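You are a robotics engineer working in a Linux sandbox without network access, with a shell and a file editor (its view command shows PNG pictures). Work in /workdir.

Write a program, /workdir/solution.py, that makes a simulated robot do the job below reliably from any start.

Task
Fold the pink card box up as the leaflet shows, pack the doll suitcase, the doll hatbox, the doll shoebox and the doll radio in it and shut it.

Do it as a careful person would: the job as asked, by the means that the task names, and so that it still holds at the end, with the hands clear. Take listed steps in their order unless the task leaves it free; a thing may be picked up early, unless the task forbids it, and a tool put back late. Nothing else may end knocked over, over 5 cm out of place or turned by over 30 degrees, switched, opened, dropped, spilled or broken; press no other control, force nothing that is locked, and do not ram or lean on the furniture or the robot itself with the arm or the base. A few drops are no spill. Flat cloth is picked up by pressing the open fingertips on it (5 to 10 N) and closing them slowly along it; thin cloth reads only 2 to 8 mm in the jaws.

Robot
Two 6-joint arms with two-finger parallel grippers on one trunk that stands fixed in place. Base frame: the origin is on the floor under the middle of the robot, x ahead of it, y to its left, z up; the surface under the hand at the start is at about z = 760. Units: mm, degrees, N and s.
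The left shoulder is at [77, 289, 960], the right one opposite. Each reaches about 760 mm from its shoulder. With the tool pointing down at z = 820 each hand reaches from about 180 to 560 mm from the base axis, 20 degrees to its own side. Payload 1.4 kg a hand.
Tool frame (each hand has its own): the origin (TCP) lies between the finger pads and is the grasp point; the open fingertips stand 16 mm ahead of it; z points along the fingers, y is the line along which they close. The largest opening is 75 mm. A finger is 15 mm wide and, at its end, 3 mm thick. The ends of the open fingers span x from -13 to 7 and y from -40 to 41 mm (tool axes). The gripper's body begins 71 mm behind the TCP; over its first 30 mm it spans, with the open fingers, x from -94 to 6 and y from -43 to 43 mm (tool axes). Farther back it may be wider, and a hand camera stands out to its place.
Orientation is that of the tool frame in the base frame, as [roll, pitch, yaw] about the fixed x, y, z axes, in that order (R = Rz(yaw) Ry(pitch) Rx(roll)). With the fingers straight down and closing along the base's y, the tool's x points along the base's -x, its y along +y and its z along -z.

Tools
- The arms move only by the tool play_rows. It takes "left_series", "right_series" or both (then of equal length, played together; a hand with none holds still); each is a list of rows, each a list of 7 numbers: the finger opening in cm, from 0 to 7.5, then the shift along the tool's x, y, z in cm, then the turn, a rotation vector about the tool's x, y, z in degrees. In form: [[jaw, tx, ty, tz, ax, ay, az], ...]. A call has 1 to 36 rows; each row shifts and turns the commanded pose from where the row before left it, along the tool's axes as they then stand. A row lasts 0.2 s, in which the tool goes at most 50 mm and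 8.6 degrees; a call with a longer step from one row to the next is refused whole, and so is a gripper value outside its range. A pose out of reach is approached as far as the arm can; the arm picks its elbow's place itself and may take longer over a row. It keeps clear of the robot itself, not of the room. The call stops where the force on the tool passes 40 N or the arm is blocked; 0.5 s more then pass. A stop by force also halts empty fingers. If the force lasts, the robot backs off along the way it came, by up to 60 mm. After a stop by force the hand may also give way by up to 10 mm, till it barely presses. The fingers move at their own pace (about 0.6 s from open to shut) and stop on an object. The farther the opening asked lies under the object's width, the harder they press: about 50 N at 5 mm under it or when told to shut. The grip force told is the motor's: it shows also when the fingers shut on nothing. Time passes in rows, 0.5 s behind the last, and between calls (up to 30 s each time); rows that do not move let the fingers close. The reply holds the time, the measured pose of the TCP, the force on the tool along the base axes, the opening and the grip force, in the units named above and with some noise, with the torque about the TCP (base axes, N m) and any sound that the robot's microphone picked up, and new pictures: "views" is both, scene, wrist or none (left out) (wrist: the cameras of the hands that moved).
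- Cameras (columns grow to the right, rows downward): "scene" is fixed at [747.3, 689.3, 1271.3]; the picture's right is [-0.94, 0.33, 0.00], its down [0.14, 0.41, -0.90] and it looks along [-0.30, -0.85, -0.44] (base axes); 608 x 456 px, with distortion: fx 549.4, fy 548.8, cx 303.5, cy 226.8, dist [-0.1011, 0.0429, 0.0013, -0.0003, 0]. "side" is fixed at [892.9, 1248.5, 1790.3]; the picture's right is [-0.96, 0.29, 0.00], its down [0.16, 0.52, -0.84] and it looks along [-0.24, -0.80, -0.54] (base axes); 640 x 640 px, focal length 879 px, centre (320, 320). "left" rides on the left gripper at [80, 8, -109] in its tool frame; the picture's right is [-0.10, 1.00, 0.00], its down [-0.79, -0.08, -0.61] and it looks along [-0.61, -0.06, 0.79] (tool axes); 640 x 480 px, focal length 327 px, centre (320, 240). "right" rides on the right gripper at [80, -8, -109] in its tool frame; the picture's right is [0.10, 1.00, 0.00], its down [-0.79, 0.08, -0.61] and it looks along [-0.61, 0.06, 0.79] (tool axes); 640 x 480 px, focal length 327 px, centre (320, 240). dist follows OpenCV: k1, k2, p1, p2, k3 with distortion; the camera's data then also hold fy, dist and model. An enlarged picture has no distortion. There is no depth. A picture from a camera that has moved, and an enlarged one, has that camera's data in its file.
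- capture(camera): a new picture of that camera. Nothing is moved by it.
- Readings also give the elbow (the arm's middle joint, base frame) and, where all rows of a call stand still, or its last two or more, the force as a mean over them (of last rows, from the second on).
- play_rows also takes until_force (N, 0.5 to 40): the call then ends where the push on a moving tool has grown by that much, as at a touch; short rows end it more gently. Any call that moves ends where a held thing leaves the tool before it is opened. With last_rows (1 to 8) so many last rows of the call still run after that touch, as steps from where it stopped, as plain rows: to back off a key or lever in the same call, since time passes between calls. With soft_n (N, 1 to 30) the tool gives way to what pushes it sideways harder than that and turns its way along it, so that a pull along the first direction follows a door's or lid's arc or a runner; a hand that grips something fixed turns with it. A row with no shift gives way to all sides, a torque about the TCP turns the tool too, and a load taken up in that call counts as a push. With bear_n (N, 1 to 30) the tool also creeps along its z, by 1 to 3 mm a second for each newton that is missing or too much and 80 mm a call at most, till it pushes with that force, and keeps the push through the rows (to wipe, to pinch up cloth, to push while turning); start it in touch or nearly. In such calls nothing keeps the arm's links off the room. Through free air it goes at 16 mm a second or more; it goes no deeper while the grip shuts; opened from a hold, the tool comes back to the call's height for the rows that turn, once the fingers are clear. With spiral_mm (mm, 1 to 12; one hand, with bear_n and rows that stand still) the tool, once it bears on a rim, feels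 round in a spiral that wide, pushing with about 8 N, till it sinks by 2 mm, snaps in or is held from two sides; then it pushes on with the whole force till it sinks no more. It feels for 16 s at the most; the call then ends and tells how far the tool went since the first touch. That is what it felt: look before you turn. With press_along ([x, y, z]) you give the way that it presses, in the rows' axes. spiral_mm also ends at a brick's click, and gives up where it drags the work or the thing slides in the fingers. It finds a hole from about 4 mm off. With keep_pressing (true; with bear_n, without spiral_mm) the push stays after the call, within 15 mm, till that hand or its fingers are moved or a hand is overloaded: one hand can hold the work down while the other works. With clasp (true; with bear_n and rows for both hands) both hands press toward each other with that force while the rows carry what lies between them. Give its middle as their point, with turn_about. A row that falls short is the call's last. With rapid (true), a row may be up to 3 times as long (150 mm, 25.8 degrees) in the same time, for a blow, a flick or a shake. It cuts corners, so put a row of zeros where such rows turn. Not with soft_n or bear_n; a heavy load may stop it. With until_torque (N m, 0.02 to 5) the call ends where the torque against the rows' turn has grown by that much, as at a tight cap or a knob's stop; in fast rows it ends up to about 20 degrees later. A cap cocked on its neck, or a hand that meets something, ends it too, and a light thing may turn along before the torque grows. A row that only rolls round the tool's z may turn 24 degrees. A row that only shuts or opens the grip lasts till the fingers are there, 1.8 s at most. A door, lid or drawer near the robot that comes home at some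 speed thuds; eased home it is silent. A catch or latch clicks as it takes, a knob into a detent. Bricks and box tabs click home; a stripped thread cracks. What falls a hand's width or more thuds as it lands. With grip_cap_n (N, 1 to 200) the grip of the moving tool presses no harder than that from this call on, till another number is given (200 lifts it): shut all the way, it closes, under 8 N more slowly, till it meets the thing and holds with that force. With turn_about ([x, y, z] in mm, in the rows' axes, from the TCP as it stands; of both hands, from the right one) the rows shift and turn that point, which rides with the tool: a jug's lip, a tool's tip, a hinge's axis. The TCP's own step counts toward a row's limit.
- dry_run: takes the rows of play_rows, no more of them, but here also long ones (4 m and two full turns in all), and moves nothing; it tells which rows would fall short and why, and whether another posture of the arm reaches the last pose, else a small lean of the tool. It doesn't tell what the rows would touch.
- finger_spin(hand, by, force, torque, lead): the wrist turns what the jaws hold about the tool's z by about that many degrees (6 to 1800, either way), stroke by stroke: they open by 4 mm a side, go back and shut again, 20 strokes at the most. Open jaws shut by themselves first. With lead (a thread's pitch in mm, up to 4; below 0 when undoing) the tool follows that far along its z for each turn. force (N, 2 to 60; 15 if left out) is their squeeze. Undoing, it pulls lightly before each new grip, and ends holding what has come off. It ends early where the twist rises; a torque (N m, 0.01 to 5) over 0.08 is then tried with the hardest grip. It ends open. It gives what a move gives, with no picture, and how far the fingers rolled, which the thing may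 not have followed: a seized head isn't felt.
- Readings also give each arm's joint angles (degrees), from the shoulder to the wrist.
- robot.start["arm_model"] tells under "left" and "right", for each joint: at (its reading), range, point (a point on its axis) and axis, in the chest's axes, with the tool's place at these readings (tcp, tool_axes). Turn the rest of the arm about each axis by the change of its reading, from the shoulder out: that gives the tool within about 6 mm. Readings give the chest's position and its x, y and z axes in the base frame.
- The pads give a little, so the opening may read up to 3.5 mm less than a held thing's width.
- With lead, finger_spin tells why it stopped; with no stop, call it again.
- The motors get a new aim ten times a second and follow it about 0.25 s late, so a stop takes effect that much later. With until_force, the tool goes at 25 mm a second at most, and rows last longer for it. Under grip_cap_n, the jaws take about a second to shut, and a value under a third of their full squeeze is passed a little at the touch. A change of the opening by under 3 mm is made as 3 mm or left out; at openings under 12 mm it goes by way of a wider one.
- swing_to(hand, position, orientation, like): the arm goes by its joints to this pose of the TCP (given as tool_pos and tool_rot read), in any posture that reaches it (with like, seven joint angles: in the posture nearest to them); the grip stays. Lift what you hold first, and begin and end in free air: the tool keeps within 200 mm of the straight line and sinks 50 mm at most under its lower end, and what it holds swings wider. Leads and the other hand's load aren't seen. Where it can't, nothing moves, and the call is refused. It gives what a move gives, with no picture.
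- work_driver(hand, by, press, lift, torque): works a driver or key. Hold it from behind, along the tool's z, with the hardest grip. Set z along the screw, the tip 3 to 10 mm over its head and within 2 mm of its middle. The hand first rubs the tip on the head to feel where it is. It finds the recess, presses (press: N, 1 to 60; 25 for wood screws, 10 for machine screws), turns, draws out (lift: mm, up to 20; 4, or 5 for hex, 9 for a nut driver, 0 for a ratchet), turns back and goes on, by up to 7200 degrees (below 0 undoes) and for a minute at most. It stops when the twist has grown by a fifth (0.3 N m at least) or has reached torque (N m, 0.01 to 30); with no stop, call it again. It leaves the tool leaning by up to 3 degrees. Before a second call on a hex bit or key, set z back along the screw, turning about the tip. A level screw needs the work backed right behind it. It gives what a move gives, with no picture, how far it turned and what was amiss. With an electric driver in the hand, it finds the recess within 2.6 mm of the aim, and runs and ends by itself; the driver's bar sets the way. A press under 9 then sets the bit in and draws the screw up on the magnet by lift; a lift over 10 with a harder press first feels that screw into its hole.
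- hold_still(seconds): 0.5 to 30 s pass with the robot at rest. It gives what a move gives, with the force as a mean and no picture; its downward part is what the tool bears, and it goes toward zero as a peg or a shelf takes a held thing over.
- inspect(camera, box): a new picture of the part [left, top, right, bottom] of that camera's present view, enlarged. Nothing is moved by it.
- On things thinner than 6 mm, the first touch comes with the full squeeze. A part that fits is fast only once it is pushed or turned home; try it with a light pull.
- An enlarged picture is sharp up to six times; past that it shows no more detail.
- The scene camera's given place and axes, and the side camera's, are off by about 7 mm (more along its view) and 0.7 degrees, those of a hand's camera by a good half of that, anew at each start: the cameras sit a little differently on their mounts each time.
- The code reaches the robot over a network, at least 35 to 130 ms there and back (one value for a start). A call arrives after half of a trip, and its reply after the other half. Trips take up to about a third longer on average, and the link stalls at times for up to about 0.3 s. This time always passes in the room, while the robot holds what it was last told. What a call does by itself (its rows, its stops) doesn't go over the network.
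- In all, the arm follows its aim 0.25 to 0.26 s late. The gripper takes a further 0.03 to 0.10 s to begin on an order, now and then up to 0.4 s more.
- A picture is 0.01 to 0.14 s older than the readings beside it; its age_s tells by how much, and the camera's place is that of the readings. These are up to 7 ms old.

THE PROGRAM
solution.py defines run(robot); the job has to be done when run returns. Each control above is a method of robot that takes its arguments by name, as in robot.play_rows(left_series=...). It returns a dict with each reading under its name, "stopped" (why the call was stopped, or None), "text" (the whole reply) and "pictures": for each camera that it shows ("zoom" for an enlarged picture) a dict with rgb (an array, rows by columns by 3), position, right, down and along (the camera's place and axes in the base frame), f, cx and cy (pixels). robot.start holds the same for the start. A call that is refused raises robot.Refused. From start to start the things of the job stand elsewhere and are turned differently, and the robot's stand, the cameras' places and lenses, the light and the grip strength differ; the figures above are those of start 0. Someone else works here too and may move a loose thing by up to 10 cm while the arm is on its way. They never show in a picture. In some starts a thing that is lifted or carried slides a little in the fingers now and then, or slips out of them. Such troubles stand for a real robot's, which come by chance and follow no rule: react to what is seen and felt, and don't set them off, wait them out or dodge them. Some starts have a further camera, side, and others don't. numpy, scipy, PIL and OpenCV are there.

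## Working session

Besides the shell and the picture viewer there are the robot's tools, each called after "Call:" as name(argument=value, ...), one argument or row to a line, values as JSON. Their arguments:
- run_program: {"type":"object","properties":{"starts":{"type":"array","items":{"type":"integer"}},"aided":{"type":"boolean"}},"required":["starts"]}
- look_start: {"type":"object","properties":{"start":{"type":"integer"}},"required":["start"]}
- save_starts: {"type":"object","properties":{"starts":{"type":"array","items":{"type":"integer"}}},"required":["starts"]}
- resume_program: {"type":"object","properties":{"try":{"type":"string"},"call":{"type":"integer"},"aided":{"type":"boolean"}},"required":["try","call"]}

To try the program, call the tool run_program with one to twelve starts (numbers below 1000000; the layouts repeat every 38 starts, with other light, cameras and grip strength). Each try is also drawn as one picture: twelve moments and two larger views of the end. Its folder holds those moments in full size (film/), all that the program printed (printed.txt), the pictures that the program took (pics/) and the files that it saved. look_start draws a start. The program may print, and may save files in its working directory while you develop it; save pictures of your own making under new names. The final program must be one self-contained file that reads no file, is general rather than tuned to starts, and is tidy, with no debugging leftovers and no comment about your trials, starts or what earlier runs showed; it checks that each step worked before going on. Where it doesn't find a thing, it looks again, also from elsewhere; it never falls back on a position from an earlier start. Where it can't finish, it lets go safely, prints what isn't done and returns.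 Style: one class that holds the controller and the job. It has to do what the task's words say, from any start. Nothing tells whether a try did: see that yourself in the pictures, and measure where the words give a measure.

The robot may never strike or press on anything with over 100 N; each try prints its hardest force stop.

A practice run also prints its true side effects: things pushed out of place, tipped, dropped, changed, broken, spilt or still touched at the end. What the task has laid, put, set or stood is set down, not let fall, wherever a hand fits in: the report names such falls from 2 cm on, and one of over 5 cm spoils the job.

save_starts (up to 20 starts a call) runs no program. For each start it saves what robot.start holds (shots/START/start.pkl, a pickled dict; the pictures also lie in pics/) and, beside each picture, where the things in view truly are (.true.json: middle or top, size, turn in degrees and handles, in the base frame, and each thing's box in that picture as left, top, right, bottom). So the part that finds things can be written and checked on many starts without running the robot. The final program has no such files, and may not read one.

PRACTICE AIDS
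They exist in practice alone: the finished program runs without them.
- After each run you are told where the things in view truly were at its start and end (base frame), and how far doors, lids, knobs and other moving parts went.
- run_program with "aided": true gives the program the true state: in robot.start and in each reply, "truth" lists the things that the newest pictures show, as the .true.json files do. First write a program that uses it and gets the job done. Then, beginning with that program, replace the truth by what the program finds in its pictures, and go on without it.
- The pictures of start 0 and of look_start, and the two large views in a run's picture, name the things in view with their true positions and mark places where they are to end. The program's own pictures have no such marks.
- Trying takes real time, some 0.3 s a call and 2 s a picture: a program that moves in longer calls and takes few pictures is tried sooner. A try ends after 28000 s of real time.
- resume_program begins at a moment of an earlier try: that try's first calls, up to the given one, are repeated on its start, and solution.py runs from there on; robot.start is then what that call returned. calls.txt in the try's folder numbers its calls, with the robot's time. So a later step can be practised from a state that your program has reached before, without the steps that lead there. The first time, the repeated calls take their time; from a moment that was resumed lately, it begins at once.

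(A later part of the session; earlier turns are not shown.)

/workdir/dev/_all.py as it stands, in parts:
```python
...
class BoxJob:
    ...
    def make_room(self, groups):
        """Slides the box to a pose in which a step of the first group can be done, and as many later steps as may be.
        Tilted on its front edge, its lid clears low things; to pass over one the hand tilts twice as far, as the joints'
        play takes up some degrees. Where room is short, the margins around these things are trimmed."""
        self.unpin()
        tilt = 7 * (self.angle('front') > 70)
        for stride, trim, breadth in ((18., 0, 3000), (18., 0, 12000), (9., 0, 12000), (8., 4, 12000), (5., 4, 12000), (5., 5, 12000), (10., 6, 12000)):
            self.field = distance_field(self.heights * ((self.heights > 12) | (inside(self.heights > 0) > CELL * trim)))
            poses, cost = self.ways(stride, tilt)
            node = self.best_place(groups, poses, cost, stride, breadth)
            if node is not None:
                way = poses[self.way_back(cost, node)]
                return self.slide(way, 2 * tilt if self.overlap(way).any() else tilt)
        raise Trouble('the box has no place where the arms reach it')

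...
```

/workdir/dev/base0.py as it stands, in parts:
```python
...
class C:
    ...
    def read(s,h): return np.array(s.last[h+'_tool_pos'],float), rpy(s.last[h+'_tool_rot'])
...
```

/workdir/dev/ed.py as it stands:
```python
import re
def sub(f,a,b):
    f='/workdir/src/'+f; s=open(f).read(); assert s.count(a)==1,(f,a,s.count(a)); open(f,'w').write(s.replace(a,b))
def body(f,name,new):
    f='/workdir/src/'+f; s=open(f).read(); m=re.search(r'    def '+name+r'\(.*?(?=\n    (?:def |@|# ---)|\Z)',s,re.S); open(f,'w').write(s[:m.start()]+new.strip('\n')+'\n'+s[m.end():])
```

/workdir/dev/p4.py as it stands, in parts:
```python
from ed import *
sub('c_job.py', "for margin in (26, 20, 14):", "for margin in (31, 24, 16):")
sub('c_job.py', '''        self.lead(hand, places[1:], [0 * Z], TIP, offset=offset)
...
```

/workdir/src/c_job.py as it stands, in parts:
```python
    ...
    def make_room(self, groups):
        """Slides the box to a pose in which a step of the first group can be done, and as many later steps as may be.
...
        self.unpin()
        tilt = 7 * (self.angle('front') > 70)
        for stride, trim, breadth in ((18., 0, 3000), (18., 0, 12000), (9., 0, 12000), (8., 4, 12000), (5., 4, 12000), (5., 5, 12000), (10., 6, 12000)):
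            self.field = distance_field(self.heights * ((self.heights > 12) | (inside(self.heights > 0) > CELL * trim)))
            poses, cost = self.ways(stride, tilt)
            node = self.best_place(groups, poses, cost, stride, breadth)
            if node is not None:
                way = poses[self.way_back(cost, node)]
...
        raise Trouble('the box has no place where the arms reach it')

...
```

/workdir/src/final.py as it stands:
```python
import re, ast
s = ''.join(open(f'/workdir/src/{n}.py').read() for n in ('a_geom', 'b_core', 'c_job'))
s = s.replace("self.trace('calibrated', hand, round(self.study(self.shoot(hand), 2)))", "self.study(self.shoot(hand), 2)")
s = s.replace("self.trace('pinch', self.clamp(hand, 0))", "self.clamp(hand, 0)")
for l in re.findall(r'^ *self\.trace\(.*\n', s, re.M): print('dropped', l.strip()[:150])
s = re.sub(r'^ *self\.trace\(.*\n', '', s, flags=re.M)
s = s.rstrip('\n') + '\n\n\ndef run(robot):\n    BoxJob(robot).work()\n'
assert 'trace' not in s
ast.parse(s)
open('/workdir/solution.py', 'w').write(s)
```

Call:
run_program(
  starts=[413,237,249],
  aided=true,
)

```text
start 413: the program ran to its end; ended at 1594 s after 1252 calls; force stops 0; side effects: none; picture: runs/098_start413/film.png
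truly, at the start (base frame, mm): pink card box middle [340.0, -101.0, 761.0], turned -162.0 degrees; doll suitcase middle [494.0, 196.0, 773.0], turned -100.0 degrees; pink card box inside top [341.0, -102.0, 763.0], turned -162.0 degrees; doll hatbox middle [475.0, 107.0, 773.0], turned -104.0 degrees; doll shoebox middle [577.0, 175.0, 773.0], turned -111.0 degrees; doll radio middle [554.0, 86.0, 772.0], turned -98.0 degrees; pink card box front wall middle [311.0, -10.0, 761.0], turned to -0.0 degrees (shut 90.0, open 0.0); pink card box right front ear middle [196.0, -45.0, 761.0], turned to -0.0 degrees (shut 90.0, open 0.0); pink card box right side middle [226.0, -138.0, 761.0], turned to 0.0 degrees (shut 90.0, open 0.0); pink card box wall top middle [303.0, 16.0, 761.0], turned to -0.0 degrees (shut 90.0, open 0.0); pink card box inner wall middle [294.0, 42.0, 761.0], turned to 0.0 degrees (shut 90.0, open 0.0); pink card box right back ear middle [255.0, -228.0, 761.0], turned to 0.0 degrees (shut 90.0, open 0.0); pink card box back wall middle [370.0, -192.0, 761.0], turned to -0.0 degrees (shut 90.0, open 0.0); pink card box left front ear middle [425.0, 29.0, 761.0], turned to -0.0 degrees (shut 90.0, open 0.0); pink card box left side middle [455.0, -64.0, 761.0], turned to 0.0 degrees (shut 90.0, open 0.0); pink card box left back ear middle [484.0, -155.0, 761.0], turned to 0.0 degrees (shut 90.0, open 0.0)
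truly, at the end (base frame, mm): pink card box middle [364.0, -57.0, 761.0], turned -174.0 degrees; doll suitcase middle [398.0, -44.0, 772.0], turned 33.0 degrees; pink card box inside top [364.0, -59.0, 763.0], turned -174.0 degrees; doll hatbox middle [305.0, -40.0, 772.0], turned 143.0 degrees; doll shoebox middle [308.0, -98.0, 772.0], turned 172.0 degrees; doll radio middle [398.0, -102.0, 771.0], turned -161.0 degrees; red dress doll right leg middle [274.0, -474.0, 858.0], turned to 66.0 degrees (shut 0.0, open 90.0); red dress doll middle [284.0, -508.0, 858.0], turned -141.0 degrees; red dress doll left leg middle [278.0, -474.0, 837.0], turned to 25.0 degrees (shut 0.0, open 90.0); red dress doll head middle [288.0, -529.0, 870.0], turned to 0.3 degrees (shut 0.0, open 50.0); toy swing middle [282.0, -495.0, 865.0], turned -125.0 degrees; swing seat middle [280.0, -483.0, 829.0], turned to 5.1 degrees (shut 0.0, open 45.0); pink card box right back ear middle [302.0, -132.0, 785.0], turned to 89.9 degrees (shut 90.0, open 0.0); pink card box back wall middle [371.0, -129.0, 786.0], turned to 87.5 degrees (shut 90.0, open 0.0); pink card box lid middle [364.0, -64.0, 807.0], turned to 94.5 degrees (shut 90.0, open 0.0); pink card box right lid wing middle [274.0, -71.0, 789.0], turned to 95.5 degrees (shut 90.0, open 0.0)
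truly, parts that move: pink card box front wall turns from 90 (shut) to 0 (open) degrees: -0 at the start, -0 to 90.9 on the way, 89.5 at the end; pink card box right front ear turns from 90 (shut) to 0 (open) degrees: -0 at the start, -60.4 to 172 on the way, 89.6 at the end; pink card box right side turns from 90 (shut) to 0 (open) degrees: 0 at the start, 0 to 155.2 on the way, 91.6 at the end; pink card box wall top turns from 90 (shut) to 0 (open) degrees: -0 at the start, -0 to 97.9 on the way, 80.6 at the end; pink card box inner wall turns from 90 (shut) to 0 (open) degrees: 0 at the start, 0 to 111.2 on the way, 98.4 at the end; pink card box right back ear turns from 90 (shut) to 0 (open) degrees: 0 at the start, -52 to 172 on the way, 89.9 at the end; pink card box back wall turns from 90 (shut) to 0 (open) degrees: -0 at the start, -1.1 to 90.6 on the way, 87.5 at the end; pink card box left front ear turns from 90 (shut) to 0 (open) degrees: -0 at the start, -78.9 to 172 on the way, 89.6 at the end
the box is folded, packed and shut
t=1594 real 2168 cpu 243

start 237: the program ran to its end; ended at 1600 s after 1277 calls; force stops 0; side effects: none; picture: runs/098_start237/film.png
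truly, at the start (base frame, mm): pink card box middle [283.0, -105.0, 761.0], turned -130.0 degrees; doll suitcase middle [558.0, 211.0, 773.0], turned -136.0 degrees; pink card box inside top [284.0, -106.0, 763.0], turned -130.0 degrees; doll hatbox middle [491.0, 149.0, 773.0], turned -140.0 degrees; doll shoebox middle [614.0, 145.0, 773.0], turned -147.0 degrees; doll radio middle [543.0, 86.0, 772.0], turned -134.0 degrees; pink card box front wall middle [210.0, -43.0, 761.0], turned to -0.0 degrees (shut 90.0, open 0.0); pink card box wall top middle [189.0, -25.0, 761.0], turned to -0.0 degrees (shut 90.0, open 0.0); pink card box right side middle [205.0, -197.0, 761.0], turned to 0.0 degrees (shut 90.0, open 0.0); pink card box inner wall middle [168.0, -8.0, 761.0], turned to -0.0 degrees (shut 90.0, open 0.0); pink card box back wall middle [356.0, -166.0, 761.0], turned to -0.0 degrees (shut 90.0, open 0.0); pink card box right front ear middle [131.0, -134.0, 761.0], turned to -0.0 degrees (shut 90.0, open 0.0); pink card box left front ear middle [286.0, 50.0, 761.0], turned to -0.0 degrees (shut 90.0, open 0.0); pink card box left side middle [361.0, -12.0, 761.0], turned to 0.0 degrees (shut 90.0, open 0.0); pink card box right back ear middle [278.0, -258.0, 761.0], turned to 0.0 degrees (shut 90.0, open 0.0); pink card box left back ear middle [433.0, -73.0, 761.0], turned to 0.0 degrees (shut 90.0, open 0.0)
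truly, at the end (base frame, mm): pink card box middle [341.0, -168.0, 761.0], turned 10.0 degrees; doll suitcase middle [390.0, -145.0, 772.0], turned -90.0 degrees; pink card box inside top [341.0, -166.0, 763.0], turned 10.0 degrees; doll hatbox middle [305.0, -199.0, 772.0], turned -69.0 degrees; doll shoebox middle [296.0, -145.0, 772.0], turned -6.0 degrees; doll radio middle [343.0, -145.0, 771.0], turned 78.0 degrees; red dress doll right leg middle [310.0, -439.0, 858.0], turned to 66.0 degrees (shut 0.0, open 90.0); red dress doll head middle [323.0, -493.0, 870.0], turned to 0.3 degrees (shut 0.0, open 50.0); red dress doll middle [320.0, -473.0, 858.0], turned -141.0 degrees; red dress doll left leg middle [314.0, -438.0, 837.0], turned to 25.0 degrees (shut 0.0, open 90.0); toy swing middle [318.0, -459.0, 865.0], turned -125.0 degrees; swing seat middle [315.0, -448.0, 829.0], turned to 5.1 degrees (shut 0.0, open 45.0); pink card box wall top middle [353.0, -235.0, 810.0], turned to 88.2 degrees (shut 90.0, open 0.0); pink card box left front ear middle [286.0, -246.0, 786.0], turned to 89.6 degrees (shut 90.0, open 0.0); pink card box lid flap middle [351.0, -227.0, 791.0], turned to 87.4 degrees (shut 90.0, open 0.0); pink card box front wall middle [353.0, -238.0, 786.0], turned to 89.4 degrees (shut 90.0, open 0.0)
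truly, parts that move: pink card box front wall turns from 90 (shut) to 0 (open) degrees: -0 at the start, -0 to 90.9 on the way, 89.4 at the end; pink card box wall top turns from 90 (shut) to 0 (open) degrees: -0 at the start, -0 to 97.8 on the way, 88.2 at the end; pink card box right side turns from 90 (shut) to 0 (open) degrees: 0 at the start, 0 to 161.8 on the way, 91.6 at the end; pink card box inner wall turns from 90 (shut) to 0 (open) degrees: -0 at the start, -0 to 109.1 on the way, 90.9 at the end; pink card box back wall turns from 90 (shut) to 0 (open) degrees: -0 at the start, -2 to 90.6 on the way, 87.4 at the end; pink card box right front ear turns from 90 (shut) to 0 (open) degrees: -0 at the start, -78.9 to 172 on the way, 89.6 at the end; pink card box left front ear turns from 90 (shut) to 0 (open) degrees: -0 at the start, -78.9 to 172 on the way, 89.6 at the end; pink card box left side turns from 90 (shut) to 0 (open) degrees: 0 at the start, 0 to 161.7 on the way, 89.7 at the end
the box isn't as it was
the box is folded, packed and shut
t=1600 real 2225 cpu 238

start 249: the program ran to its end; ended at 1774 s after 1483 calls; force stops 0; side effects: none; picture: runs/098_start249/film.png
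truly, at the start (base frame, mm): pink card box middle [314.0, -246.0, 761.0], turned -159.0 degrees; doll suitcase middle [469.0, 117.0, 773.0], turned -125.0 degrees; pink card box inside top [315.0, -247.0, 763.0], turned -159.0 degrees; doll hatbox middle [414.0, 43.0, 773.0], turned -129.0 degrees; doll shoebox middle [536.0, 63.0, 773.0], turned -136.0 degrees; doll radio middle [478.0, -8.0, 772.0], turned -123.0 degrees; pink card box back wall middle [349.0, -335.0, 761.0], turned to -0.0 degrees (shut 90.0, open 0.0); pink card box left side middle [427.0, -202.0, 761.0], turned to 0.0 degrees (shut 90.0, open 0.0); pink card box left back ear middle [461.0, -291.0, 761.0], turned to 0.0 degrees (shut 90.0, open 0.0); pink card box front wall middle [280.0, -156.0, 761.0], turned to -0.0 degrees (shut 90.0, open 0.0); pink card box left front ear middle [392.0, -111.0, 761.0], turned to -0.0 degrees (shut 90.0, open 0.0); twist tie middle [510.0, -209.0, 764.0], turned -135.0 degrees; pink card box lid middle [381.0, -419.0, 761.0], turned to 0.0 degrees (shut 90.0, open 0.0); pink card box wall top middle [270.0, -130.0, 761.0], turned to -0.0 degrees (shut 90.0, open 0.0); pink card box right side middle [202.0, -289.0, 761.0], turned to 0.0 degrees (shut 90.0, open 0.0); pink card box right back ear middle [236.0, -377.0, 761.0], turned to 0.0 degrees (shut 90.0, open 0.0)
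truly, at the end (base frame, mm): pink card box middle [317.0, -173.0, 761.0], turned -175.0 degrees; doll suitcase middle [267.0, -170.0, 772.0], turned -77.0 degrees; pink card box inside top [317.0, -175.0, 763.0], turned -175.0 degrees; doll hatbox middle [370.0, -202.0, 772.0], turned -130.0 degrees; doll shoebox middle [355.0, -149.0, 772.0], turned -160.0 degrees; doll radio middle [276.0, -219.0, 771.0], turned 2.0 degrees; pink card box back wall middle [323.0, -246.0, 786.0], turned to 87.4 degrees (shut 90.0, open 0.0); pink card box right back ear middle [254.0, -247.0, 785.0], turned to 89.7 degrees (shut 90.0, open 0.0); pink card box lid middle [318.0, -180.0, 809.0], turned to 93.1 degrees (shut 90.0, open 0.0); red dress doll right leg middle [239.0, -580.0, 858.0], turned to 66.0 degrees (shut 0.0, open 90.0); pink card box left back ear middle [391.0, -236.0, 785.0], turned to 90.0 degrees (shut 90.0, open 0.0); pink card box right lid wing middle [227.0, -185.0, 791.0], turned to 94.5 degrees (shut 90.0, open 0.0); red dress doll left leg middle [243.0, -580.0, 837.0], turned to 25.0 degrees (shut 0.0, open 90.0); pink card box right side middle [221.0, -181.0, 786.0], turned to 91.1 degrees (shut 90.0, open 0.0); toy swing middle [247.0, -601.0, 865.0], turned -125.0 degrees; swing seat middle [245.0, -589.0, 829.0], turned to 5.1 degrees (shut 0.0, open 45.0)
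truly, parts that move: pink card box back wall turns from 90 (shut) to 0 (open) degrees: -0 at the start, -1.6 to 90.6 on the way, 87.4 at the end; pink card box left side turns from 90 (shut) to 0 (open) degrees: 0 at the start, 0 to 161.4 on the way, 91.6 at the end; pink card box left back ear turns from 90 (shut) to 0 (open) degrees: 0 at the start, -78.9 to 172 on the way, 90 at the end; pink card box front wall turns from 90 (shut) to 0 (open) degrees: -0 at the start, -0 to 91.1 on the way, 89.5 at the end; pink card box left front ear turns from 90 (shut) to 0 (open) degrees: -0 at the start, -78.9 to 172 on the way, 89.6 at the end; pink card box lid turns from 90 (shut) to 0 (open) degrees: 0 at the start, -1.5 to 93.1 on the way, 93.1 at the end; pink card box wall top turns from 90 (shut) to 0 (open) degrees: -0 at the start, -0 to 98.2 on the way, 82.4 at the end; pink card box right side turns from 90 (shut) to 0 (open) degrees: 0 at the start, 0 to 148.3 on the way, 91.1 at the end
the fingers missed the hatbox
the box is folded, packed and shut
t=1774 real 2389 cpu 260
```

```bash
cd /workdir; cp dev/final_094.py solution.py; for d in runs/098_start*; do echo $d; grep -E "slide from|TILT|TIE|TROUBLE" $d/log.txt | sed -E 's/tip \[.*\] w [0-9.]+//' | cut -c1-230 | head -60; done
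```

```text
runs/098_start237
   look 1 n4 q43  off [-0.9  1.4  0.1] box [ 283. -105. -130.] TIE [ 580.  -67.  764. -135.]
   slide from [289.  -99.2 229.5] to [377.7 -86.5 569.5] tilt 0 in 4 overlap [0. 0. 0. 0.]
302 l tip  front=1 back=14 sideR=45 wingR=8 box [ 347. -104. -149.] TILT 45 t=439/527
304 l tip  back=0 sideR=0 box [ 372.  -90. -150.] TILT 1 t=444/537
309 r unpin  sideR=9 TILT 0 t=449/546
TROUBLE the box isn't as it was
533 r tip  front=46 earR=91 earL=95 box [ 362.  -71. -150.] TILT 46 t=762/992
535 r tip  front=0 box [ 373.  -90. -150.] TILT 1 t=765/999
538 r let_go  TILT 0 t=768/1002
613 l tip  sideR=92 wingL=43 box [ 398.  -77. -150.] TILT 44 t=863/1138
615 l tip  wingL=0 box [ 373.  -90. -151.] TILT 0 t=868/1148
643 l tip  wingR=44 box [ 348. -104. -151.] TILT 44 t=903/1199
645 l tip  sideL=91 wingR=1 box [ 372.  -90. -150.] TILT 1 t=908/1208
648 l let_go  TILT 0 t=911/1213
   slide from [378.3 -86.  568.9] to [ 501.6 -233.4  758.9] tilt 14 in 19 overlap [0.  0.  0.  0.  0.  0.  0.1 2.7 2.4 5.  1.7 0.6 0.2 0.  0.  0.  0.  0.  0. ]
670 r haul  back=-1 box [ 371.  -88. -150.] TILT 13 t=944/1261
679 r haul  box [ 308. -223.  -62.] TILT 14 t=953/1282
685 r haul  box [ 368. -267.   -2.] TILT 13 t=959/1295
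694 r haul  back=1 box [ 374. -260.   -1.] TILT 1 t=964/1306
697 r let_go  TILT 0 t=967/1309
719 r haul  back=-1 box [ 373. -265.   -1.] TILT 13 t=987/1334
725 r haul  box [ 500. -243.   39.] TILT 14 t=992/1345
728 r lead  TILT 13 t=994/1347
732 r haul  back=1 box [ 499. -238.   39.] TILT 1 t=997/1353
735 r let_go  TILT 0 t=1000/1356
822 r tip  lid=2 flap=46 rearL=92 box [ 450. -177.   39.] TILT 45 t=1119/1518
824 r tip  lid=-1 flap=1 box [ 499. -238.   39.] TILT 0 t=1125/1531
827 r let_go  TILT 1 t=1128/1536
829 l unpin  lid=-0 flap=9 TILT 0 t=1131/1539
   slide from [ 504.2 -235.9  758.3] to [353.9 -71.8 898.3] tilt 7 in 14 overlap [0.  0.  0.  0.  0.  0.  0.  0.  0.  0.2 0.  0.  0.  0. ]
894 r haul  back=-1 box [ 501. -238.   39.] TILT 6 t=1204/1641
897 r haul  box [ 482. -254.   68.] TILT 5 t=1207/1647
900 r haul  box [ 487. -216.   98.] TILT 6 t=1210/1654
906 r haul  box [385. -79. 158.] TILT 5 t=1217/1668
909 r haul  box [347. -74. 179.] TILT 6 t=1220/1673
916 r lead  TILT 7 t=1222/1679
918 r haul  TILT 0 t=1224/1681
   slide from [354.3 -72.9 897.9] to [ 343.9 -153.6 1087.9] tilt 7 in 17 overlap [0. 0. 0. 0. 0. 0. 0. 0. 0. 0. 0. 0. 0. 0. 0. 0. 0.]
1130 r haul  box [349. -75. 178.] TILT 6 t=1463/1975
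1136 r haul  box [ 418. -109.  119.] TILT 5 t=1468/1988
1145 r haul  box [ 372. -151.   29.] TILT 6 t=1476/2010
1148 r haul  sideL=89 box [ 348. -161.    9.] TILT 7 t=1478/2015
1151 r lead  TILT 6 t=1480/2017
1157 r haul  box [ 337. -157.    8.] TILT 0 t=1483/2025
runs/098_start249
   look 1 n4 q49  off [-0.8  0.4  0.2] box [ 314. -246. -159.] TIE [ 510. -209.  764. -135.]
   slide from [ 299.3 -244.4  200. ] to [ 317.3 -244.4  200. ] tilt 0 in 1 overlap [0.]
250 r lead  TILT 1 t=351/407
252 r haul  TILT 0 t=352/409
   slide from [ 315.3 -243.4  200.1] to [ 315.3 -225.4  200.1] tilt 0 in 1 overlap [0.]
313 l tip  front=1 back=13 sideR=43 sideL=89 wingR=8 box [ 304. -234. -158.] TILT 43 t=422/504
315 l tip  back=0 sideR=1 sideL=87 box [ 330. -225. -159.] TILT 1 t=427/514
320 r unpin  sideR=9 TILT 0 t=432/522
   slide from [ 315.3 -224.2  200.2] to [ 338.4 -222.8  555.2] tilt 0 in 2 overlap [0. 0.]
   slide from [ 333.4 -222.5  554.6] to [ 325.8 -220.8  904.6] tilt 0 in 1 overlap [0.]
   slide from [ 324.7 -222.2  905. ] to [ 333.7 -231.2  905. ] tilt 0 in 1 overlap [0.]
612 r tip  front=46 back=-1 sideL=90 earR=92 earL=92 box [ 344. -210. -174.] TILT 46 t=807/1057
614 r tip  front=0 sideL=91 box [ 347. -232. -174.] TILT 0 t=810/1062
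   slide from [ 331.4 -231.3  904.7] to [ 321.  -215.1  914.7] tilt 0 in 1 overlap [0.]
   slide from [ 322.7 -217.1  914.2] to [ 340.7 -199.1  914.2] tilt 0 in 1 overlap [0.]
672 r haul  sideL=85 TILT 1 t=868/1143
675 r haul  box [ 355. -200. -165.] TILT 0 t=870/1147
777 l tip  back=-2 sideR=92 wingL=44 box [ 383. -195. -165.] TILT 44 t=990/1322
779 l tip  wingL=0 box [ 355. -202. -165.] TILT 0 t=994/1332
809 l tip  lid=-1 wingR=43 box [ 328. -209. -165.] TILT 44 t=1030/1381
811 l tip  lid=0 wingR=0 box [ 354. -202. -165.] TILT 0 t=1035/1390
   slide from [ 339.  -201.2  914.5] to [ 444.5 -387.9 1124.5] tilt 14 in 21 overlap [0.1 0.  0.8 7.8 9.5 9.6 8.5 8.8 8.  8.4 7.6 8.3 6.4 7.1 5.1 1.6 2.5 2.6 0.8 0.  0. ]
842 r haul  back=-1 box [ 353. -198. -164.] TILT 14 t=1074/1440
845 r haul  box [ 340. -227. -134.] TILT 13 t=1077/1446
848 r haul  box [ 306. -262. -103.] TILT 12 t=1080/1452
854 r haul  box [ 339. -426.  -44.] TILT 11 t=1088/1467
857 r haul  box [ 336. -420.  -14.] TILT 10 t=1090/1472
867 r haul  back=4 box [ 339. -403.   -4.] TILT 3 t=1095/1482
870 r let_go  back=-0 TILT 0 t=1098/1485
891 r haul  back=-1 box [ 337. -405.   -4.] TILT 14 t=1119/1511
902 r haul  back=0 box [ 461. -387.   45.] TILT 0 t=1128/1530
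996 r tip  back=-2 lid=3 flap=45 rearR=92 box [ 407. -334.   45.] TILT 46 t=1249/1684
998 r tip  lid=-1 flap=1 box [ 461. -387.   45.] TILT 0 t=1255/1696
1001 r let_go  TILT 1 t=1258/1701
1003 l unpin  lid=0 flap=9 TILT 0 t=1261/1704
   slide from [ 441.3 -388.7 1123.6] to [ 310.4 -176.7 1263.6] tilt 14 in 23 overlap [0.  0.  0.  0.  0.  4.1 3.1 1.4 5.2 6.8 7.5 6.9 2.5 2.9 0.1 3.4 0.2 0.  0.  0.  0.  0.  0. ]
1076 r haul  back=-1 box [ 461. -392.   44.] TILT 14 t=1345/1814
1079 r haul  box [ 377. -401.   15.] TILT 13 t=1349/1822
1092 r haul  box [ 347. -444.  -26.] TILT 0 t=1356/1837
1117 r haul  back=-1 box [ 343. -448.  -26.] TILT 14 t=1379/1865
1120 r haul  box [ 354. -429.  -56.] TILT 13 t=1382/1870
1142 r haul  back=0 box [ 321. -179. -175.] TILT 0 t=1400/1907
TROUBLE the fingers missed the hatbox
runs/098_start413
   look 1 n4 q47  off [-0.3 -0.7 -0.1] box [ 340. -101. -162.] TIE [ 545. -103.  764. -135.]
   slide from [ 346.8 -100.9  198.7] to [ 391.2 -105.1  208.7] tilt 0 in 3 overlap [0. 0. 0.]
489 r tip  front=46 back=-1 earR=92 earL=93 box [ 372.  -84. -152.] TILT 47 t=698/902
491 r tip  front=0 box [ 383. -104. -152.] TILT 0 t=702/908
580 l tip  sideR=92 wingL=44 box [ 409.  -91. -152.] TILT 44 t=806/1057
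582 l tip  wingL=0 box [ 383. -104. -152.] TILT 0 t=810/1067
610 l tip  wingR=45 box [ 357. -118. -152.] TILT 45 t=850/1120
612 l tip  wingR=0 box [ 382. -104. -152.] TILT 0 t=855/1130
   slide from [ 388.1 -104.2  208.6] to [ 474.2 -270.5  398.6] tilt 14 in 19 overlap [0.  0.  0.  0.1 0.3 0.8 0.4 2.4 3.5 6.9 6.  2.2 0.  0.2 0.  0.  0.  0.  0. ]
639 r haul  back=-1 box [ 381.  -98. -152.] TILT 14 t=900/1195
642 r haul  box [ 316. -154. -123.] TILT 13 t=904/1202
651 r haul  box [ 314. -297.  -33.] TILT 14 t=914/1223
654 r haul  box [ 333. -320.  -13.] TILT 12 t=916/1229
661 r haul  back=0 box [ 341. -312.  -12.] TILT 1 t=920/1237
664 r let_go  TILT 0 t=923/1239
686 r haul  back=-1 box [ 342. -316.  -13.] TILT 14 t=943/1265
689 r haul  box [ 413. -299.   17.] TILT 13 t=947/1273
697 r haul  back=1 box [ 468. -279.   37.] TILT 1 t=952/1286
700 r let_go  back=-0 TILT 0 t=956/1289
784 r tip  lid=2 flap=46 rearL=92 box [ 421. -217.   37.] TILT 45 t=1066/1444
786 r tip  lid=-1 flap=1 box [ 468. -279.   37.] TILT 0 t=1072/1457
789 r let_go  TILT 1 t=1076/1461
791 l unpin  lid=-0 flap=9 TILT 0 t=1078/1464
   slide from [ 474.5 -279.2  397.4] to [ 346.8 -106.1  567.4] tilt 14 in 19 overlap [0.  0.  0.  0.  0.  0.2 0.9 2.1 3.7 2.3 0.2 0.2 0.  0.  0.  0.  0.  0.  0. ]
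856 r haul  box [ 470. -280.   37.] TILT 14 t=1152/1565
859 r haul  box [ 387. -302.    7.] TILT 13 t=1155/1571
867 r haul  box [ 349. -294.  -14.] TILT 0 t=1160/1582
890 r haul  back=-1 box [ 345. -298.  -14.] TILT 14 t=1182/1608
896 r haul  box [ 283. -265.  -74.] TILT 13 t=1187/1619
899 r haul  box [ 303. -191. -104.] TILT 14 t=1191/1625
914 r haul  box [ 338. -106. -154.] TILT 1 t=1200/1644
917 r let_go  back=-0 TILT 0 t=1204/1647
   slide from [ 343.7 -106.   566.5] to [369.4 -62.4 906.5] tilt 7 in 2 overlap [0. 0.]
1130 r haul  inner=100 box [ 341. -100. -154.] TILT 6 t=1457/1944
1138 r haul  TILT 0 t=1462/1955
```

```bash
cd /workdir/dev; python - <<'E'
from ed import sub
sub('c_job.py','''to pass over one the hand tilts twice as far, as the joints'
        play takes up some degrees. Where room is short, the margins around these things are trimmed."""''',
'''to pass over one it is tilted twice as far, as the hand
        may truly turn some degrees less than it reads. Where room is short, the margins around these things are trimmed."""''')
E
cd ../src; python final.py; cd ..; diff dev/final_094.py solution.py; python -c "import ast;ast.parse(open('solution.py').read())" && cp solution.py dev/final_099.py
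```

```text
dropped self.trace('settle', [(round(a), j.x[BOX], ''.join(n[0] for n in names)) for a, j, names in trials])
dropped self.trace('RESYNC', hand, self.reading(hand) - self.goal[hand], self.reply[OTHER[hand] + '_contact_force'])
dropped self.trace('RESYNC', self.reply['stopped'], self.reading(hand) - self.goal[hand], self.reply[OTHER[hand] + '_contact_force'])
dropped self.trace('miss', miss)
dropped self.trace('share', share)
dropped self.trace('stand', round(atan2(-y, z)), self.point(hand, move.heel), self.point(hand, move.toe))
dropped self.trace('likeness', tilt, round(likeness(before, view.image, view.free & (view.card > 0)), 2))
dropped self.trace('STEP', step.name)
2372c2372,2373
<         Tilted on its front edge, its lid clears low things. Where room is short, the margins around these are trimmed."""
---
>         Tilted on its front edge, its lid clears low things; to pass over one it is tilted twice as far, as the hand
>         may truly turn some degrees less than it reads. Where room is short, the margins around these things are trimmed."""
2380c2381,2382
<                 return self.slide(poses[self.way_back(cost, node)], tilt)
---
>                 way = poses[self.way_back(cost, node)]
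>                 return self.slide(way, 2 * tilt if self.overlap(way).max() > .5 else tilt)
```

Call:
run_program(
  starts=[422,423,424,425,426,427,428,429,430,431,432],
)

```text
start 422: the program ran to its end; ended at 1465 s after 1175 calls; force stops 0; side effects: none; picture: runs/099_start422/film.png
truly, at the start (base frame, mm): pink card box middle [373.0, -109.0, 761.0], turned -152.0 degrees; doll suitcase middle [570.0, 189.0, 773.0], turned -129.0 degrees; pink card box inside top [373.0, -111.0, 763.0], turned -152.0 degrees; doll hatbox middle [511.0, 119.0, 773.0], turned -133.0 degrees; doll shoebox middle [634.0, 131.0, 773.0], turned -140.0 degrees; doll radio middle [571.0, 63.0, 772.0], turned -127.0 degrees; pink card box right front ear middle [220.0, -80.0, 761.0], turned to -0.0 degrees (shut 90.0, open 0.0); pink card box front wall middle [328.0, -25.0, 761.0], turned to -0.0 degrees (shut 90.0, open 0.0); pink card box right side middle [266.0, -166.0, 761.0], turned to 0.0 degrees (shut 90.0, open 0.0); pink card box wall top middle [315.0, -1.0, 761.0], turned to -0.0 degrees (shut 90.0, open 0.0); pink card box inner wall middle [302.0, 23.0, 761.0], turned to -0.0 degrees (shut 90.0, open 0.0); pink card box right back ear middle [311.0, -250.0, 761.0], turned to 0.0 degrees (shut 90.0, open 0.0); pink card box back wall middle [418.0, -194.0, 761.0], turned to -0.0 degrees (shut 90.0, open 0.0); pink card box left front ear middle [433.0, 33.0, 761.0], turned to -0.0 degrees (shut 90.0, open 0.0); pink card box left side middle [479.0, -53.0, 761.0], turned to 0.0 degrees (shut 90.0, open 0.0); pink card box left back ear middle [524.0, -137.0, 761.0], turned to 0.0 degrees (shut 90.0, open 0.0)
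truly, at the end (base frame, mm): pink card box middle [423.0, -66.0, 761.0], turned 150.0 degrees; doll suitcase middle [393.0, -26.0, 772.0], turned 53.0 degrees; pink card box inside top [422.0, -67.0, 763.0], turned 150.0 degrees; doll hatbox middle [456.0, -111.0, 772.0], turned 101.0 degrees; doll shoebox middle [370.0, -74.0, 772.0], turned 146.0 degrees; doll radio middle [470.0, -59.0, 771.0], turned 153.0 degrees; red dress doll right leg middle [366.0, -450.0, 858.0], turned to 66.0 degrees (shut 0.0, open 90.0); red dress doll right arm middle [377.0, -479.0, 876.0], turned to 45.5 degrees (shut 0.0, open 170.0); red dress doll middle [380.0, -483.0, 858.0], turned -135.0 degrees; red dress doll left leg middle [370.0, -449.0, 837.0], turned to 25.0 degrees (shut 0.0, open 90.0); red dress doll head middle [385.0, -503.0, 870.0], turned to 0.2 degrees (shut 0.0, open 50.0); toy swing middle [376.0, -470.0, 865.0], turned -119.0 degrees; red dress doll left arm middle [365.0, -491.0, 849.0], turned to 44.3 degrees (shut 0.0, open 170.0); swing seat middle [373.0, -458.0, 829.0], turned to 5.2 degrees (shut 0.0, open 45.0); doll shoe middle [178.0, -501.0, 773.0], turned -135.0 degrees; pink card box back wall middle [386.0, -129.0, 786.0], turned to 87.6 degrees (shut 90.0, open 0.0)
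truly, parts that move: pink card box right front ear turns from 90 (shut) to 0 (open) degrees: -0 at the start, -73.9 to 172 on the way, 89.6 at the end; pink card box front wall turns from 90 (shut) to 0 (open) degrees: -0 at the start, -0 to 90.8 on the way, 89.4 at the end; pink card box right side turns from 90 (shut) to 0 (open) degrees: 0 at the start, 0 to 159.5 on the way, 91.3 at the end; pink card box wall top turns from 90 (shut) to 0 (open) degrees: -0 at the start, -0 to 97.8 on the way, 83.2 at the end; pink card box inner wall turns from 90 (shut) to 0 (open) degrees: -0 at the start, -0 to 109.8 on the way, 95.9 at the end; pink card box right back ear turns from 90 (shut) to 0 (open) degrees: 0 at the start, -65.3 to 172 on the way, 89.5 at the end; pink card box back wall turns from 90 (shut) to 0 (open) degrees: -0 at the start, -2.3 to 90.6 on the way, 87.6 at the end; pink card box left front ear turns from 90 (shut) to 0 (open) degrees: -0 at the start, -78.9 to 172 on the way, 89.6 at the end
the box is folded, packed and shut

start 423: the program ran to its end; ended at 3305 s after 1817 calls; force stops 0; side effects: gift roll is still touched; gift inner is still touched; picture: runs/099_start423/film.png
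truly, at the start (base frame, mm): pink card box middle [416.0, -180.0, 761.0], turned -61.0 degrees; doll suitcase middle [409.0, 121.0, 773.0], turned 2.0 degrees; pink card box inside top [418.0, -179.0, 763.0], turned -61.0 degrees; doll hatbox middle [501.0, 121.0, 773.0], turned -2.0 degrees; doll shoebox middle [413.0, 207.0, 773.0], turned -9.0 degrees; doll radio middle [505.0, 203.0, 772.0], turned 4.0 degrees; pink card box left front ear middle [273.0, -120.0, 761.0], turned to -0.0 degrees (shut 90.0, open 0.0); pink card box front wall middle [332.0, -225.0, 761.0], turned to -0.0 degrees (shut 90.0, open 0.0); pink card box left side middle [359.0, -74.0, 761.0], turned to 0.0 degrees (shut 90.0, open 0.0); pink card box wall top middle [308.0, -239.0, 761.0], turned to -0.0 degrees (shut 90.0, open 0.0); pink card box inner wall middle [284.0, -251.0, 761.0], turned to -0.0 degrees (shut 90.0, open 0.0); pink card box left back ear middle [442.0, -28.0, 761.0], turned to 0.0 degrees (shut 90.0, open 0.0); pink card box back wall middle [500.0, -134.0, 761.0], turned to -0.0 degrees (shut 90.0, open 0.0); pink card box right front ear middle [388.0, -332.0, 761.0], turned to -0.0 degrees (shut 90.0, open 0.0); pink card box right side middle [474.0, -286.0, 761.0], turned to 0.0 degrees (shut 90.0, open 0.0); pink card box right back ear middle [557.0, -240.0, 761.0], turned to 0.0 degrees (shut 90.0, open 0.0)
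truly, at the end (base frame, mm): pink card box middle [287.0, -406.0, 819.0], turned -99.0 degrees; doll suitcase middle [409.0, 121.0, 773.0], turned 2.0 degrees; pink card box inside top [289.0, -406.0, 820.0], turned -99.0 degrees; doll hatbox middle [501.0, 121.0, 773.0], turned -2.0 degrees; doll shoebox middle [413.0, 207.0, 773.0], turned -9.0 degrees; doll radio middle [505.0, 203.0, 772.0], turned 4.0 degrees; pink card box left front ear middle [246.0, -320.0, 870.0], turned to 94.5 degrees (shut 90.0, open 0.0); pink card box left side middle [310.0, -303.0, 841.0], turned to 68.3 degrees (shut 90.0, open 0.0); pink card box front wall middle [196.0, -391.0, 847.0], turned to 2.3 degrees (shut 90.0, open 0.0); pink card box wall top middle [171.0, -386.0, 856.0], turned to 0.4 degrees (shut 90.0, open 0.0); pink card box right front ear middle [223.0, -487.0, 872.0], turned to 102.3 degrees (shut 90.0, open 0.0); pink card box inner wall middle [146.0, -382.0, 865.0], turned to 0.0 degrees (shut 90.0, open 0.0); pink card box left back ear middle [373.0, -339.0, 832.0], turned to 91.7 degrees (shut 90.0, open 0.0); pink card box right side middle [273.0, -517.0, 837.0], turned to 49.0 degrees (shut 90.0, open 0.0); pink card box back wall middle [378.0, -421.0, 794.0], turned to 3.5 degrees (shut 90.0, open 0.0); pink card box right back ear middle [364.0, -530.0, 812.0], turned to 7.1 degrees (shut 90.0, open 0.0)
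truly, parts that move: pink card box left front ear turns from 90 (shut) to 0 (open) degrees: -0 at the start, -78.9 to 172 on the way, 94.5 at the end; pink card box front wall turns from 90 (shut) to 0 (open) degrees: -0 at the start, -0 to 6.5 on the way, 2.3 at the end; pink card box left side turns from 90 (shut) to 0 (open) degrees: 0 at the start, 0 to 161.7 on the way, 68.3 at the end; pink card box wall top turns from 90 (shut) to 0 (open) degrees: -0 at the start, -0 to 0.4 on the way, 0.4 at the end; pink card box inner wall turns from 90 (shut) to 0 (open) degrees: -0 at the start, -0.1 to -0 on the way, 0 at the end; pink card box left back ear turns from 90 (shut) to 0 (open) degrees: 0 at the start, -78.9 to 172 on the way, 91.7 at the end; pink card box back wall turns from 90 (shut) to 0 (open) degrees: -0 at the start, -1.2 to 8.2 on the way, 3.5 at the end; pink card box right front ear turns from 90 (shut) to 0 (open) degrees: -0 at the start, -78.9 to 172 on the way, 102.3 at the end
the box isn't as it was
the box isn't to be made out
the box isn't to be made out
the box isn't to be made out
the box isn't to be made out
the box isn't to be made out
the box isn't to be made out
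the box isn't to be made out
the box isn't as it was
the box isn't to be made out
the box isn't to be made out
the box isn't to be made out
the box isn't to be made out
the box isn't to be made out
the box isn't to be made out
the box isn't to be made out
the box isn't as it was
the box isn't as it was
the box isn't to be made out
too much goes wrong
not done: sideR, rearL, rearR, front wall, flap, wingL ajar, wingR ajar, wingL, wingR, back wall, suitcase, hatbox, shoebox, radio, lid

start 424: the program ran to its end; ended at 1932 s after 1458 calls; force stops 0; side effects: none; picture: runs/099_start424/film.png
truly, at the start (base frame, mm): pink card box middle [282.0, -191.0, 761.0], turned -137.0 degrees; doll suitcase middle [439.0, 26.0, 773.0], turned -46.0 degrees; pink card box inside top [283.0, -192.0, 763.0], turned -137.0 degrees; doll hatbox middle [501.0, -41.0, 773.0], turned -50.0 degrees; doll shoebox middle [505.0, 82.0, 773.0], turned -57.0 degrees; doll radio middle [564.0, 11.0, 772.0], turned -44.0 degrees; pink card box back wall middle [347.0, -261.0, 761.0], turned to -0.0 degrees (shut 90.0, open 0.0); pink card box lid middle [408.0, -328.0, 761.0], turned to -0.0 degrees (shut 90.0, open 0.0); pink card box left back ear middle [435.0, -179.0, 761.0], turned to 0.0 degrees (shut 90.0, open 0.0); pink card box right back ear middle [258.0, -342.0, 761.0], turned to 0.0 degrees (shut 90.0, open 0.0); pink card box left lid wing middle [491.0, -255.0, 761.0], turned to 0.0 degrees (shut 90.0, open 0.0); pink card box left side middle [371.0, -109.0, 761.0], turned to 0.0 degrees (shut 90.0, open 0.0); pink card box right lid wing middle [329.0, -404.0, 761.0], turned to 0.0 degrees (shut 90.0, open 0.0); pink card box right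 side middle [193.0, -272.0, 761.0], turned to 0.0 degrees (shut 90.0, open 0.0); pink card box lid flap middle [467.0, -391.0, 761.0], turned to 0.0 degrees (shut 90.0, open 0.0); red dress doll right leg middle [310.0, -510.0, 858.0], turned to 66.0 degrees (shut 0.0, open 90.0)
truly, at the end (base frame, mm): pink card box middle [315.0, -161.0, 761.0], turned 9.0 degrees; doll suitcase middle [263.0, -150.0, 772.0], turned 89.0 degrees; pink card box inside top [315.0, -159.0, 763.0], turned 9.0 degrees; doll hatbox middle [356.0, -121.0, 772.0], turned -83.0 degrees; doll shoebox middle [364.0, -183.0, 772.0], turned -1.0 degrees; doll radio middle [288.0, -198.0, 771.0], turned -172.0 degrees; red dress doll right leg middle [310.0, -510.0, 858.0], turned to 66.0 degrees (shut 0.0, open 90.0); red dress doll left leg middle [314.0, -509.0, 837.0], turned to 25.0 degrees (shut 0.0, open 90.0); pink card box wall top middle [326.0, -229.0, 810.0], turned to 83.1 degrees (shut 90.0, open 0.0); red dress doll middle [320.0, -544.0, 858.0], turned -141.0 degrees; toy swing middle [318.0, -530.0, 865.0], turned -125.0 degrees; red dress doll head middle [323.0, -564.0, 870.0], turned to 0.3 degrees (shut 0.0, open 50.0); swing seat middle [315.0, -519.0, 829.0], turned to 5.1 degrees (shut 0.0, open 45.0); pink card box left front ear middle [260.0, -239.0, 785.0], turned to 89.6 degrees (shut 90.0, open 0.0); pink card box front wall middle [326.0, -232.0, 786.0], turned to 89.4 degrees (shut 90.0, open 0.0); pink card box inner wall middle [325.0, -225.0, 787.0], turned to 96.0 degrees (shut 90.0, open 0.0)
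truly, parts that move: pink card box back wall turns from 90 (shut) to 0 (open) degrees: -0 at the start, -2.4 to 90.8 on the way, 87.5 at the end; pink card box lid turns from 90 (shut) to 0 (open) degrees: -0 at the start, -1.3 to 93.4 on the way, 93.4 at the end; pink card box left back ear turns from 90 (shut) to 0 (open) degrees: 0 at the start, -78.9 to 172 on the way, 91.5 at the end; pink card box right back ear turns from 90 (shut) to 0 (open) degrees: 0 at the start, -78.9 to 172 on the way, 93.4 at the end; pink card box left lid wing turns from 90 (shut) to 0 (open) degrees: 0 at the start, 0 to 172 on the way, 95.5 at the end; pink card box left side turns from 90 (shut) to 0 (open) degrees: 0 at the start, 0 to 161.5 on the way, 91.4 at the end; pink card box right lid wing turns from 90 (shut) to 0 (open) degrees: 0 at the start, 0 to 172 on the way, 97.9 at the end; pink card box right side turns from 90 (shut) to 0 (open) degrees: 0 at the start, 0 to 161.8 on the way, 90.7 at the end
the front wall didn't come up
the right arm would fall short: row 4, 23, 24 (row 4: the arm would meet the other arm; short by 4.0 mm and 0.0 degrees; no clear posture reaches the last pose from here; it does with the tool turned by [-29.0, 0.0, 8.0] degrees about the base axes)
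the right arm would fall short: row 24 (row 24: the arm would meet the other arm; short by 4.0 mm and 1.0 degrees; no clear posture reaches the last pose from here; it does with the tool turned by [-15.0, 0.0, 3.0] degrees about the base axes)
the box is folded, packed and shut

start 425: the program ran to its end; ended at 1793 s after 1382 calls; force stops 1, the hardest at 57 N; side effects: none; picture: runs/099_start425/film.png
truly, at the start (base frame, mm): pink card box middle [313.0, -193.0, 761.0], turned -148.0 degrees; doll suitcase middle [494.0, 13.0, 773.0], turned 49.0 degrees; pink card box inside top [314.0, -195.0, 763.0], turned -148.0 degrees; doll hatbox middle [555.0, 81.0, 773.0], turned 45.0 degrees; doll shoebox middle [432.0, 74.0, 773.0], turned 38.0 degrees; doll radio middle [497.0, 139.0, 772.0], turned 51.0 degrees; pink card box back wall middle [364.0, -274.0, 761.0], turned to -0.0 degrees (shut 90.0, open 0.0); pink card box left side middle [415.0, -128.0, 761.0], turned to 0.0 degrees (shut 90.0, open 0.0); pink card box front wall middle [262.0, -112.0, 761.0], turned to -0.0 degrees (shut 90.0, open 0.0); pink card box left back ear middle [466.0, -209.0, 761.0], turned to 0.0 degrees (shut 90.0, open 0.0); pink card box wall top middle [247.0, -89.0, 761.0], turned to -0.0 degrees (shut 90.0, open 0.0); pink card box left front ear middle [362.0, -46.0, 761.0], turned to -0.0 degrees (shut 90.0, open 0.0); pink card box right side middle [211.0, -258.0, 761.0], turned to 0.0 degrees (shut 90.0, open 0.0); pink card box right back ear middle [263.0, -338.0, 761.0], turned to 0.0 degrees (shut 90.0, open 0.0); pink card box inner wall middle [232.0, -67.0, 761.0], turned to 0.0 degrees (shut 90.0, open 0.0); twist tie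 middle [510.0, -138.0, 764.0], turned -135.0 degrees
truly, at the end (base frame, mm): pink card box middle [327.0, -128.0, 761.0], turned 16.0 degrees; doll suitcase middle [292.0, -147.0, 772.0], turned -102.0 degrees; pink card box inside top [327.0, -126.0, 763.0], turned 16.0 degrees; doll hatbox middle [364.0, -83.0, 772.0], turned -167.0 degrees; doll shoebox middle [381.0, -142.0, 772.0], turned -169.0 degrees; doll radio middle [382.0, -142.0, 790.0], turned -164.0 degrees; red dress doll right leg middle [239.0, -510.0, 858.0], turned to 66.0 degrees (shut 0.0, open 90.0); red dress doll left leg middle [243.0, -509.0, 837.0], turned to 25.0 degrees (shut 0.0, open 90.0); red dress doll middle [249.0, -544.0, 858.0], turned -141.0 degrees; red dress doll head middle [253.0, -564.0, 870.0], turned to 0.3 degrees (shut 0.0, open 50.0); toy swing middle [247.0, -530.0, 865.0], turned -125.0 degrees; swing seat middle [245.0, -519.0, 829.0], turned to 5.1 degrees (shut 0.0, open 45.0); pink card box wall top middle [346.0, -194.0, 810.0], turned to 82.0 degrees (shut 90.0, open 0.0); pink card box left front ear middle [282.0, -212.0, 785.0], turned to 89.6 degrees (shut 90.0, open 0.0); pink card box front wall middle [347.0, -197.0, 786.0], turned to 89.5 degrees (shut 90.0, open 0.0); pink card box inner wall middle [345.0, -190.0, 787.0], turned to 97.1 degrees (shut 90.0, open 0.0)
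truly, parts that move: pink card box back wall turns from 90 (shut) to 0 (open) degrees: -0 at the start, -1.6 to 91.1 on the way, 86.9 at the end; pink card box left side turns from 90 (shut) to 0 (open) degrees: 0 at the start, 0 to 161.4 on the way, 91.6 at the end; pink card box front wall turns from 90 (shut) to 0 (open) degrees: -0 at the start, -0 to 90.8 on the way, 89.5 at the end; pink card box left back ear turns from 90 (shut) to 0 (open) degrees: 0 at the start, -78.9 to 172 on the way, 91 at the end; pink card box wall top turns from 90 (shut) to 0 (open) degrees: -0 at the start, -0 to 97.1 on the way, 82 at the end; pink card box left front ear turns from 90 (shut) to 0 (open) degrees: -0 at the start, -78.9 to 172 on the way, 89.6 at the end; pink card box right side turns from 90 (shut) to 0 (open) degrees: 0 at the start, 0 to 156.7 on the way, 90.9 at the end; pink card box right back ear turns from 90 (shut) to 0 (open) degrees: 0 at the start, -55.6 to 172 on the way, 92.7 at the end
the right arm would fall short: row 14, 15 (row 14: the arm would meet the robot's body; short by 19.0 mm and 0.0 degrees; no clear posture reaches the last pose from here)
the right arm was stopped: stopped in row 3 (left hand): the force on the tool passed its limit at 57 N (the readings are from after the stop); the commanded pose is now the measured one
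the box is folded, packed and shut

start 426: the program ran to its end; ended at 1273 s after 788 calls; force stops 0; side effects: none; picture: runs/099_start426/film.png
truly, at the start (base frame, mm): pink card box middle [286.0, -273.0, 761.0], turned -123.0 degrees; doll suitcase middle [527.0, -52.0, 773.0], turned 65.0 degrees; pink card box inside top [288.0, -274.0, 763.0], turned -123.0 degrees; doll hatbox middle [567.0, 31.0, 773.0], turned 61.0 degrees; doll shoebox middle [451.0, -11.0, 773.0], turned 54.0 degrees; doll radio middle [495.0, 70.0, 772.0], turned 67.0 degrees; pink card box left side middle [352.0, -172.0, 761.0], turned to 0.0 degrees (shut 90.0, open 0.0); pink card box left back ear middle [432.0, -224.0, 761.0], turned to 0.0 degrees (shut 90.0, open 0.0); pink card box left front ear middle [271.0, -119.0, 761.0], turned to -0.0 degrees (shut 90.0, open 0.0); pink card box back wall middle [366.0, -325.0, 761.0], turned to -0.0 degrees (shut 90.0, open 0.0); pink card box front wall middle [206.0, -220.0, 761.0], turned to -0.0 degrees (shut 90.0, open 0.0); pink card box wall top middle [183.0, -205.0, 761.0], turned to -0.0 degrees (shut 90.0, open 0.0); pink card box inner wall middle [161.0, -191.0, 761.0], turned to 0.0 degrees (shut 90.0, open 0.0); pink card box left lid wing middle [505.0, -284.0, 761.0], turned to 0.0 degrees (shut 90.0, open 0.0); pink card box right side middle [220.0, -374.0, 761.0], turned to 0.0 degrees (shut 90.0, open 0.0); pink card box lid middle [442.0, -375.0, 761.0], turned to 0.0 degrees (shut 90.0, open 0.0)
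truly, at the end (base frame, mm): pink card box middle [411.0, -241.0, 775.0], turned -88.0 degrees; doll suitcase middle [529.0, -51.0, 773.0], turned 65.0 degrees; pink card box inside top [413.0, -241.0, 776.0], turned -88.0 degrees; doll hatbox middle [570.0, 31.0, 773.0], turned 61.0 degrees; doll shoebox middle [454.0, -10.0, 773.0], turned 54.0 degrees; doll radio middle [498.0, 71.0, 772.0], turned 67.0 degrees; pink card box left side middle [407.0, -149.0, 809.0], turned to 91.9 degrees (shut 90.0, open 0.0); pink card box front wall middle [316.0, -244.0, 773.0], turned to 1.6 degrees (shut 90.0, open 0.0); pink card box left back ear middle [475.0, -173.0, 807.0], turned to 92.6 degrees (shut 90.0, open 0.0); pink card box left front ear middle [314.0, -135.0, 809.0], turned to -34.6 degrees (shut 90.0, open 0.0); pink card box wall top middle [288.0, -245.0, 773.0], turned to 0.5 degrees (shut 90.0, open 0.0); pink card box right side middle [415.0, -338.0, 788.0], turned to 92.1 degrees (shut 90.0, open 0.0); pink card box right front ear middle [317.0, -340.0, 785.0], turned to 4.7 degrees (shut 90.0, open 0.0); pink card box inner wall middle [262.0, -247.0, 773.0], turned to 1.2 degrees (shut 90.0, open 0.0); pink card box back wall middle [507.0, -237.0, 779.0], turned to 2.7 degrees (shut 90.0, open 0.0); pink card box right back ear middle [487.0, -363.0, 788.0], turned to -83.3 degrees (shut 90.0, open 0.0)
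truly, parts that move: pink card box left side turns from 90 (shut) to 0 (open) degrees: 0 at the start, 0 to 161.5 on the way, 91.9 at the end; pink card box left back ear turns from 90 (shut) to 0 (open) degrees: 0 at the start, -78.9 to 172 on the way, 92.6 at the end; pink card box left front ear turns from 90 (shut) to 0 (open) degrees: -0 at the start, -78.9 to -0 on the way, -34.6 at the end; pink card box back wall turns from 90 (shut) to 0 (open) degrees: -0 at the start, -0.9 to 13.6 on the way, 2.7 at the end; pink card box front wall turns from 90 (shut) to 0 (open) degrees: -0 at the start, -0 to 9.1 on the way, 1.6 at the end; pink card box wall top turns from 90 (shut) to 0 (open) degrees: -0 at the start, -0 to 2 on the way, 0.5 at the end; pink card box inner wall turns from 90 (shut) to 0 (open) degrees: 0 at the start, 0 to 1.6 on the way, 1.2 at the end; pink card box left lid wing turns from 90 (shut) to 0 (open) degrees: 0 at the start, 0 to 0.8 on the way, 0.8 at the end
the box isn't as it was
the box isn't as it was
the box isn't as it was
the box isn't as it was
the left arm would fall short: row 10 (row 10: the arm would meet the other arm; short by 8.0 mm and 0.0 degrees; no clear posture reaches the last pose from here; it does with the tool turned by [-11.0, -10.0, -4.0] degrees about the base axes)
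the arms find no free way
the arms find no free way
the arms find no free way
the arms find no free way
the arms find no free way
the arms find no free way
the arms find no free way
the arms find no free way
the arms find no free way
the arms find no free way
the arms find no free way
the arms find no free way
the arms find no free way
the arms find no free way
too much goes wrong
not done: earL, earR, front wall, wingL, flap, wingR ajar, wingR, back wall, suitcase, hatbox, shoebox, radio, lid

start 427: the program ran to its end; ended at 1657 s after 1274 calls; force stops 0; side effects: none; picture: runs/099_start427/film.png
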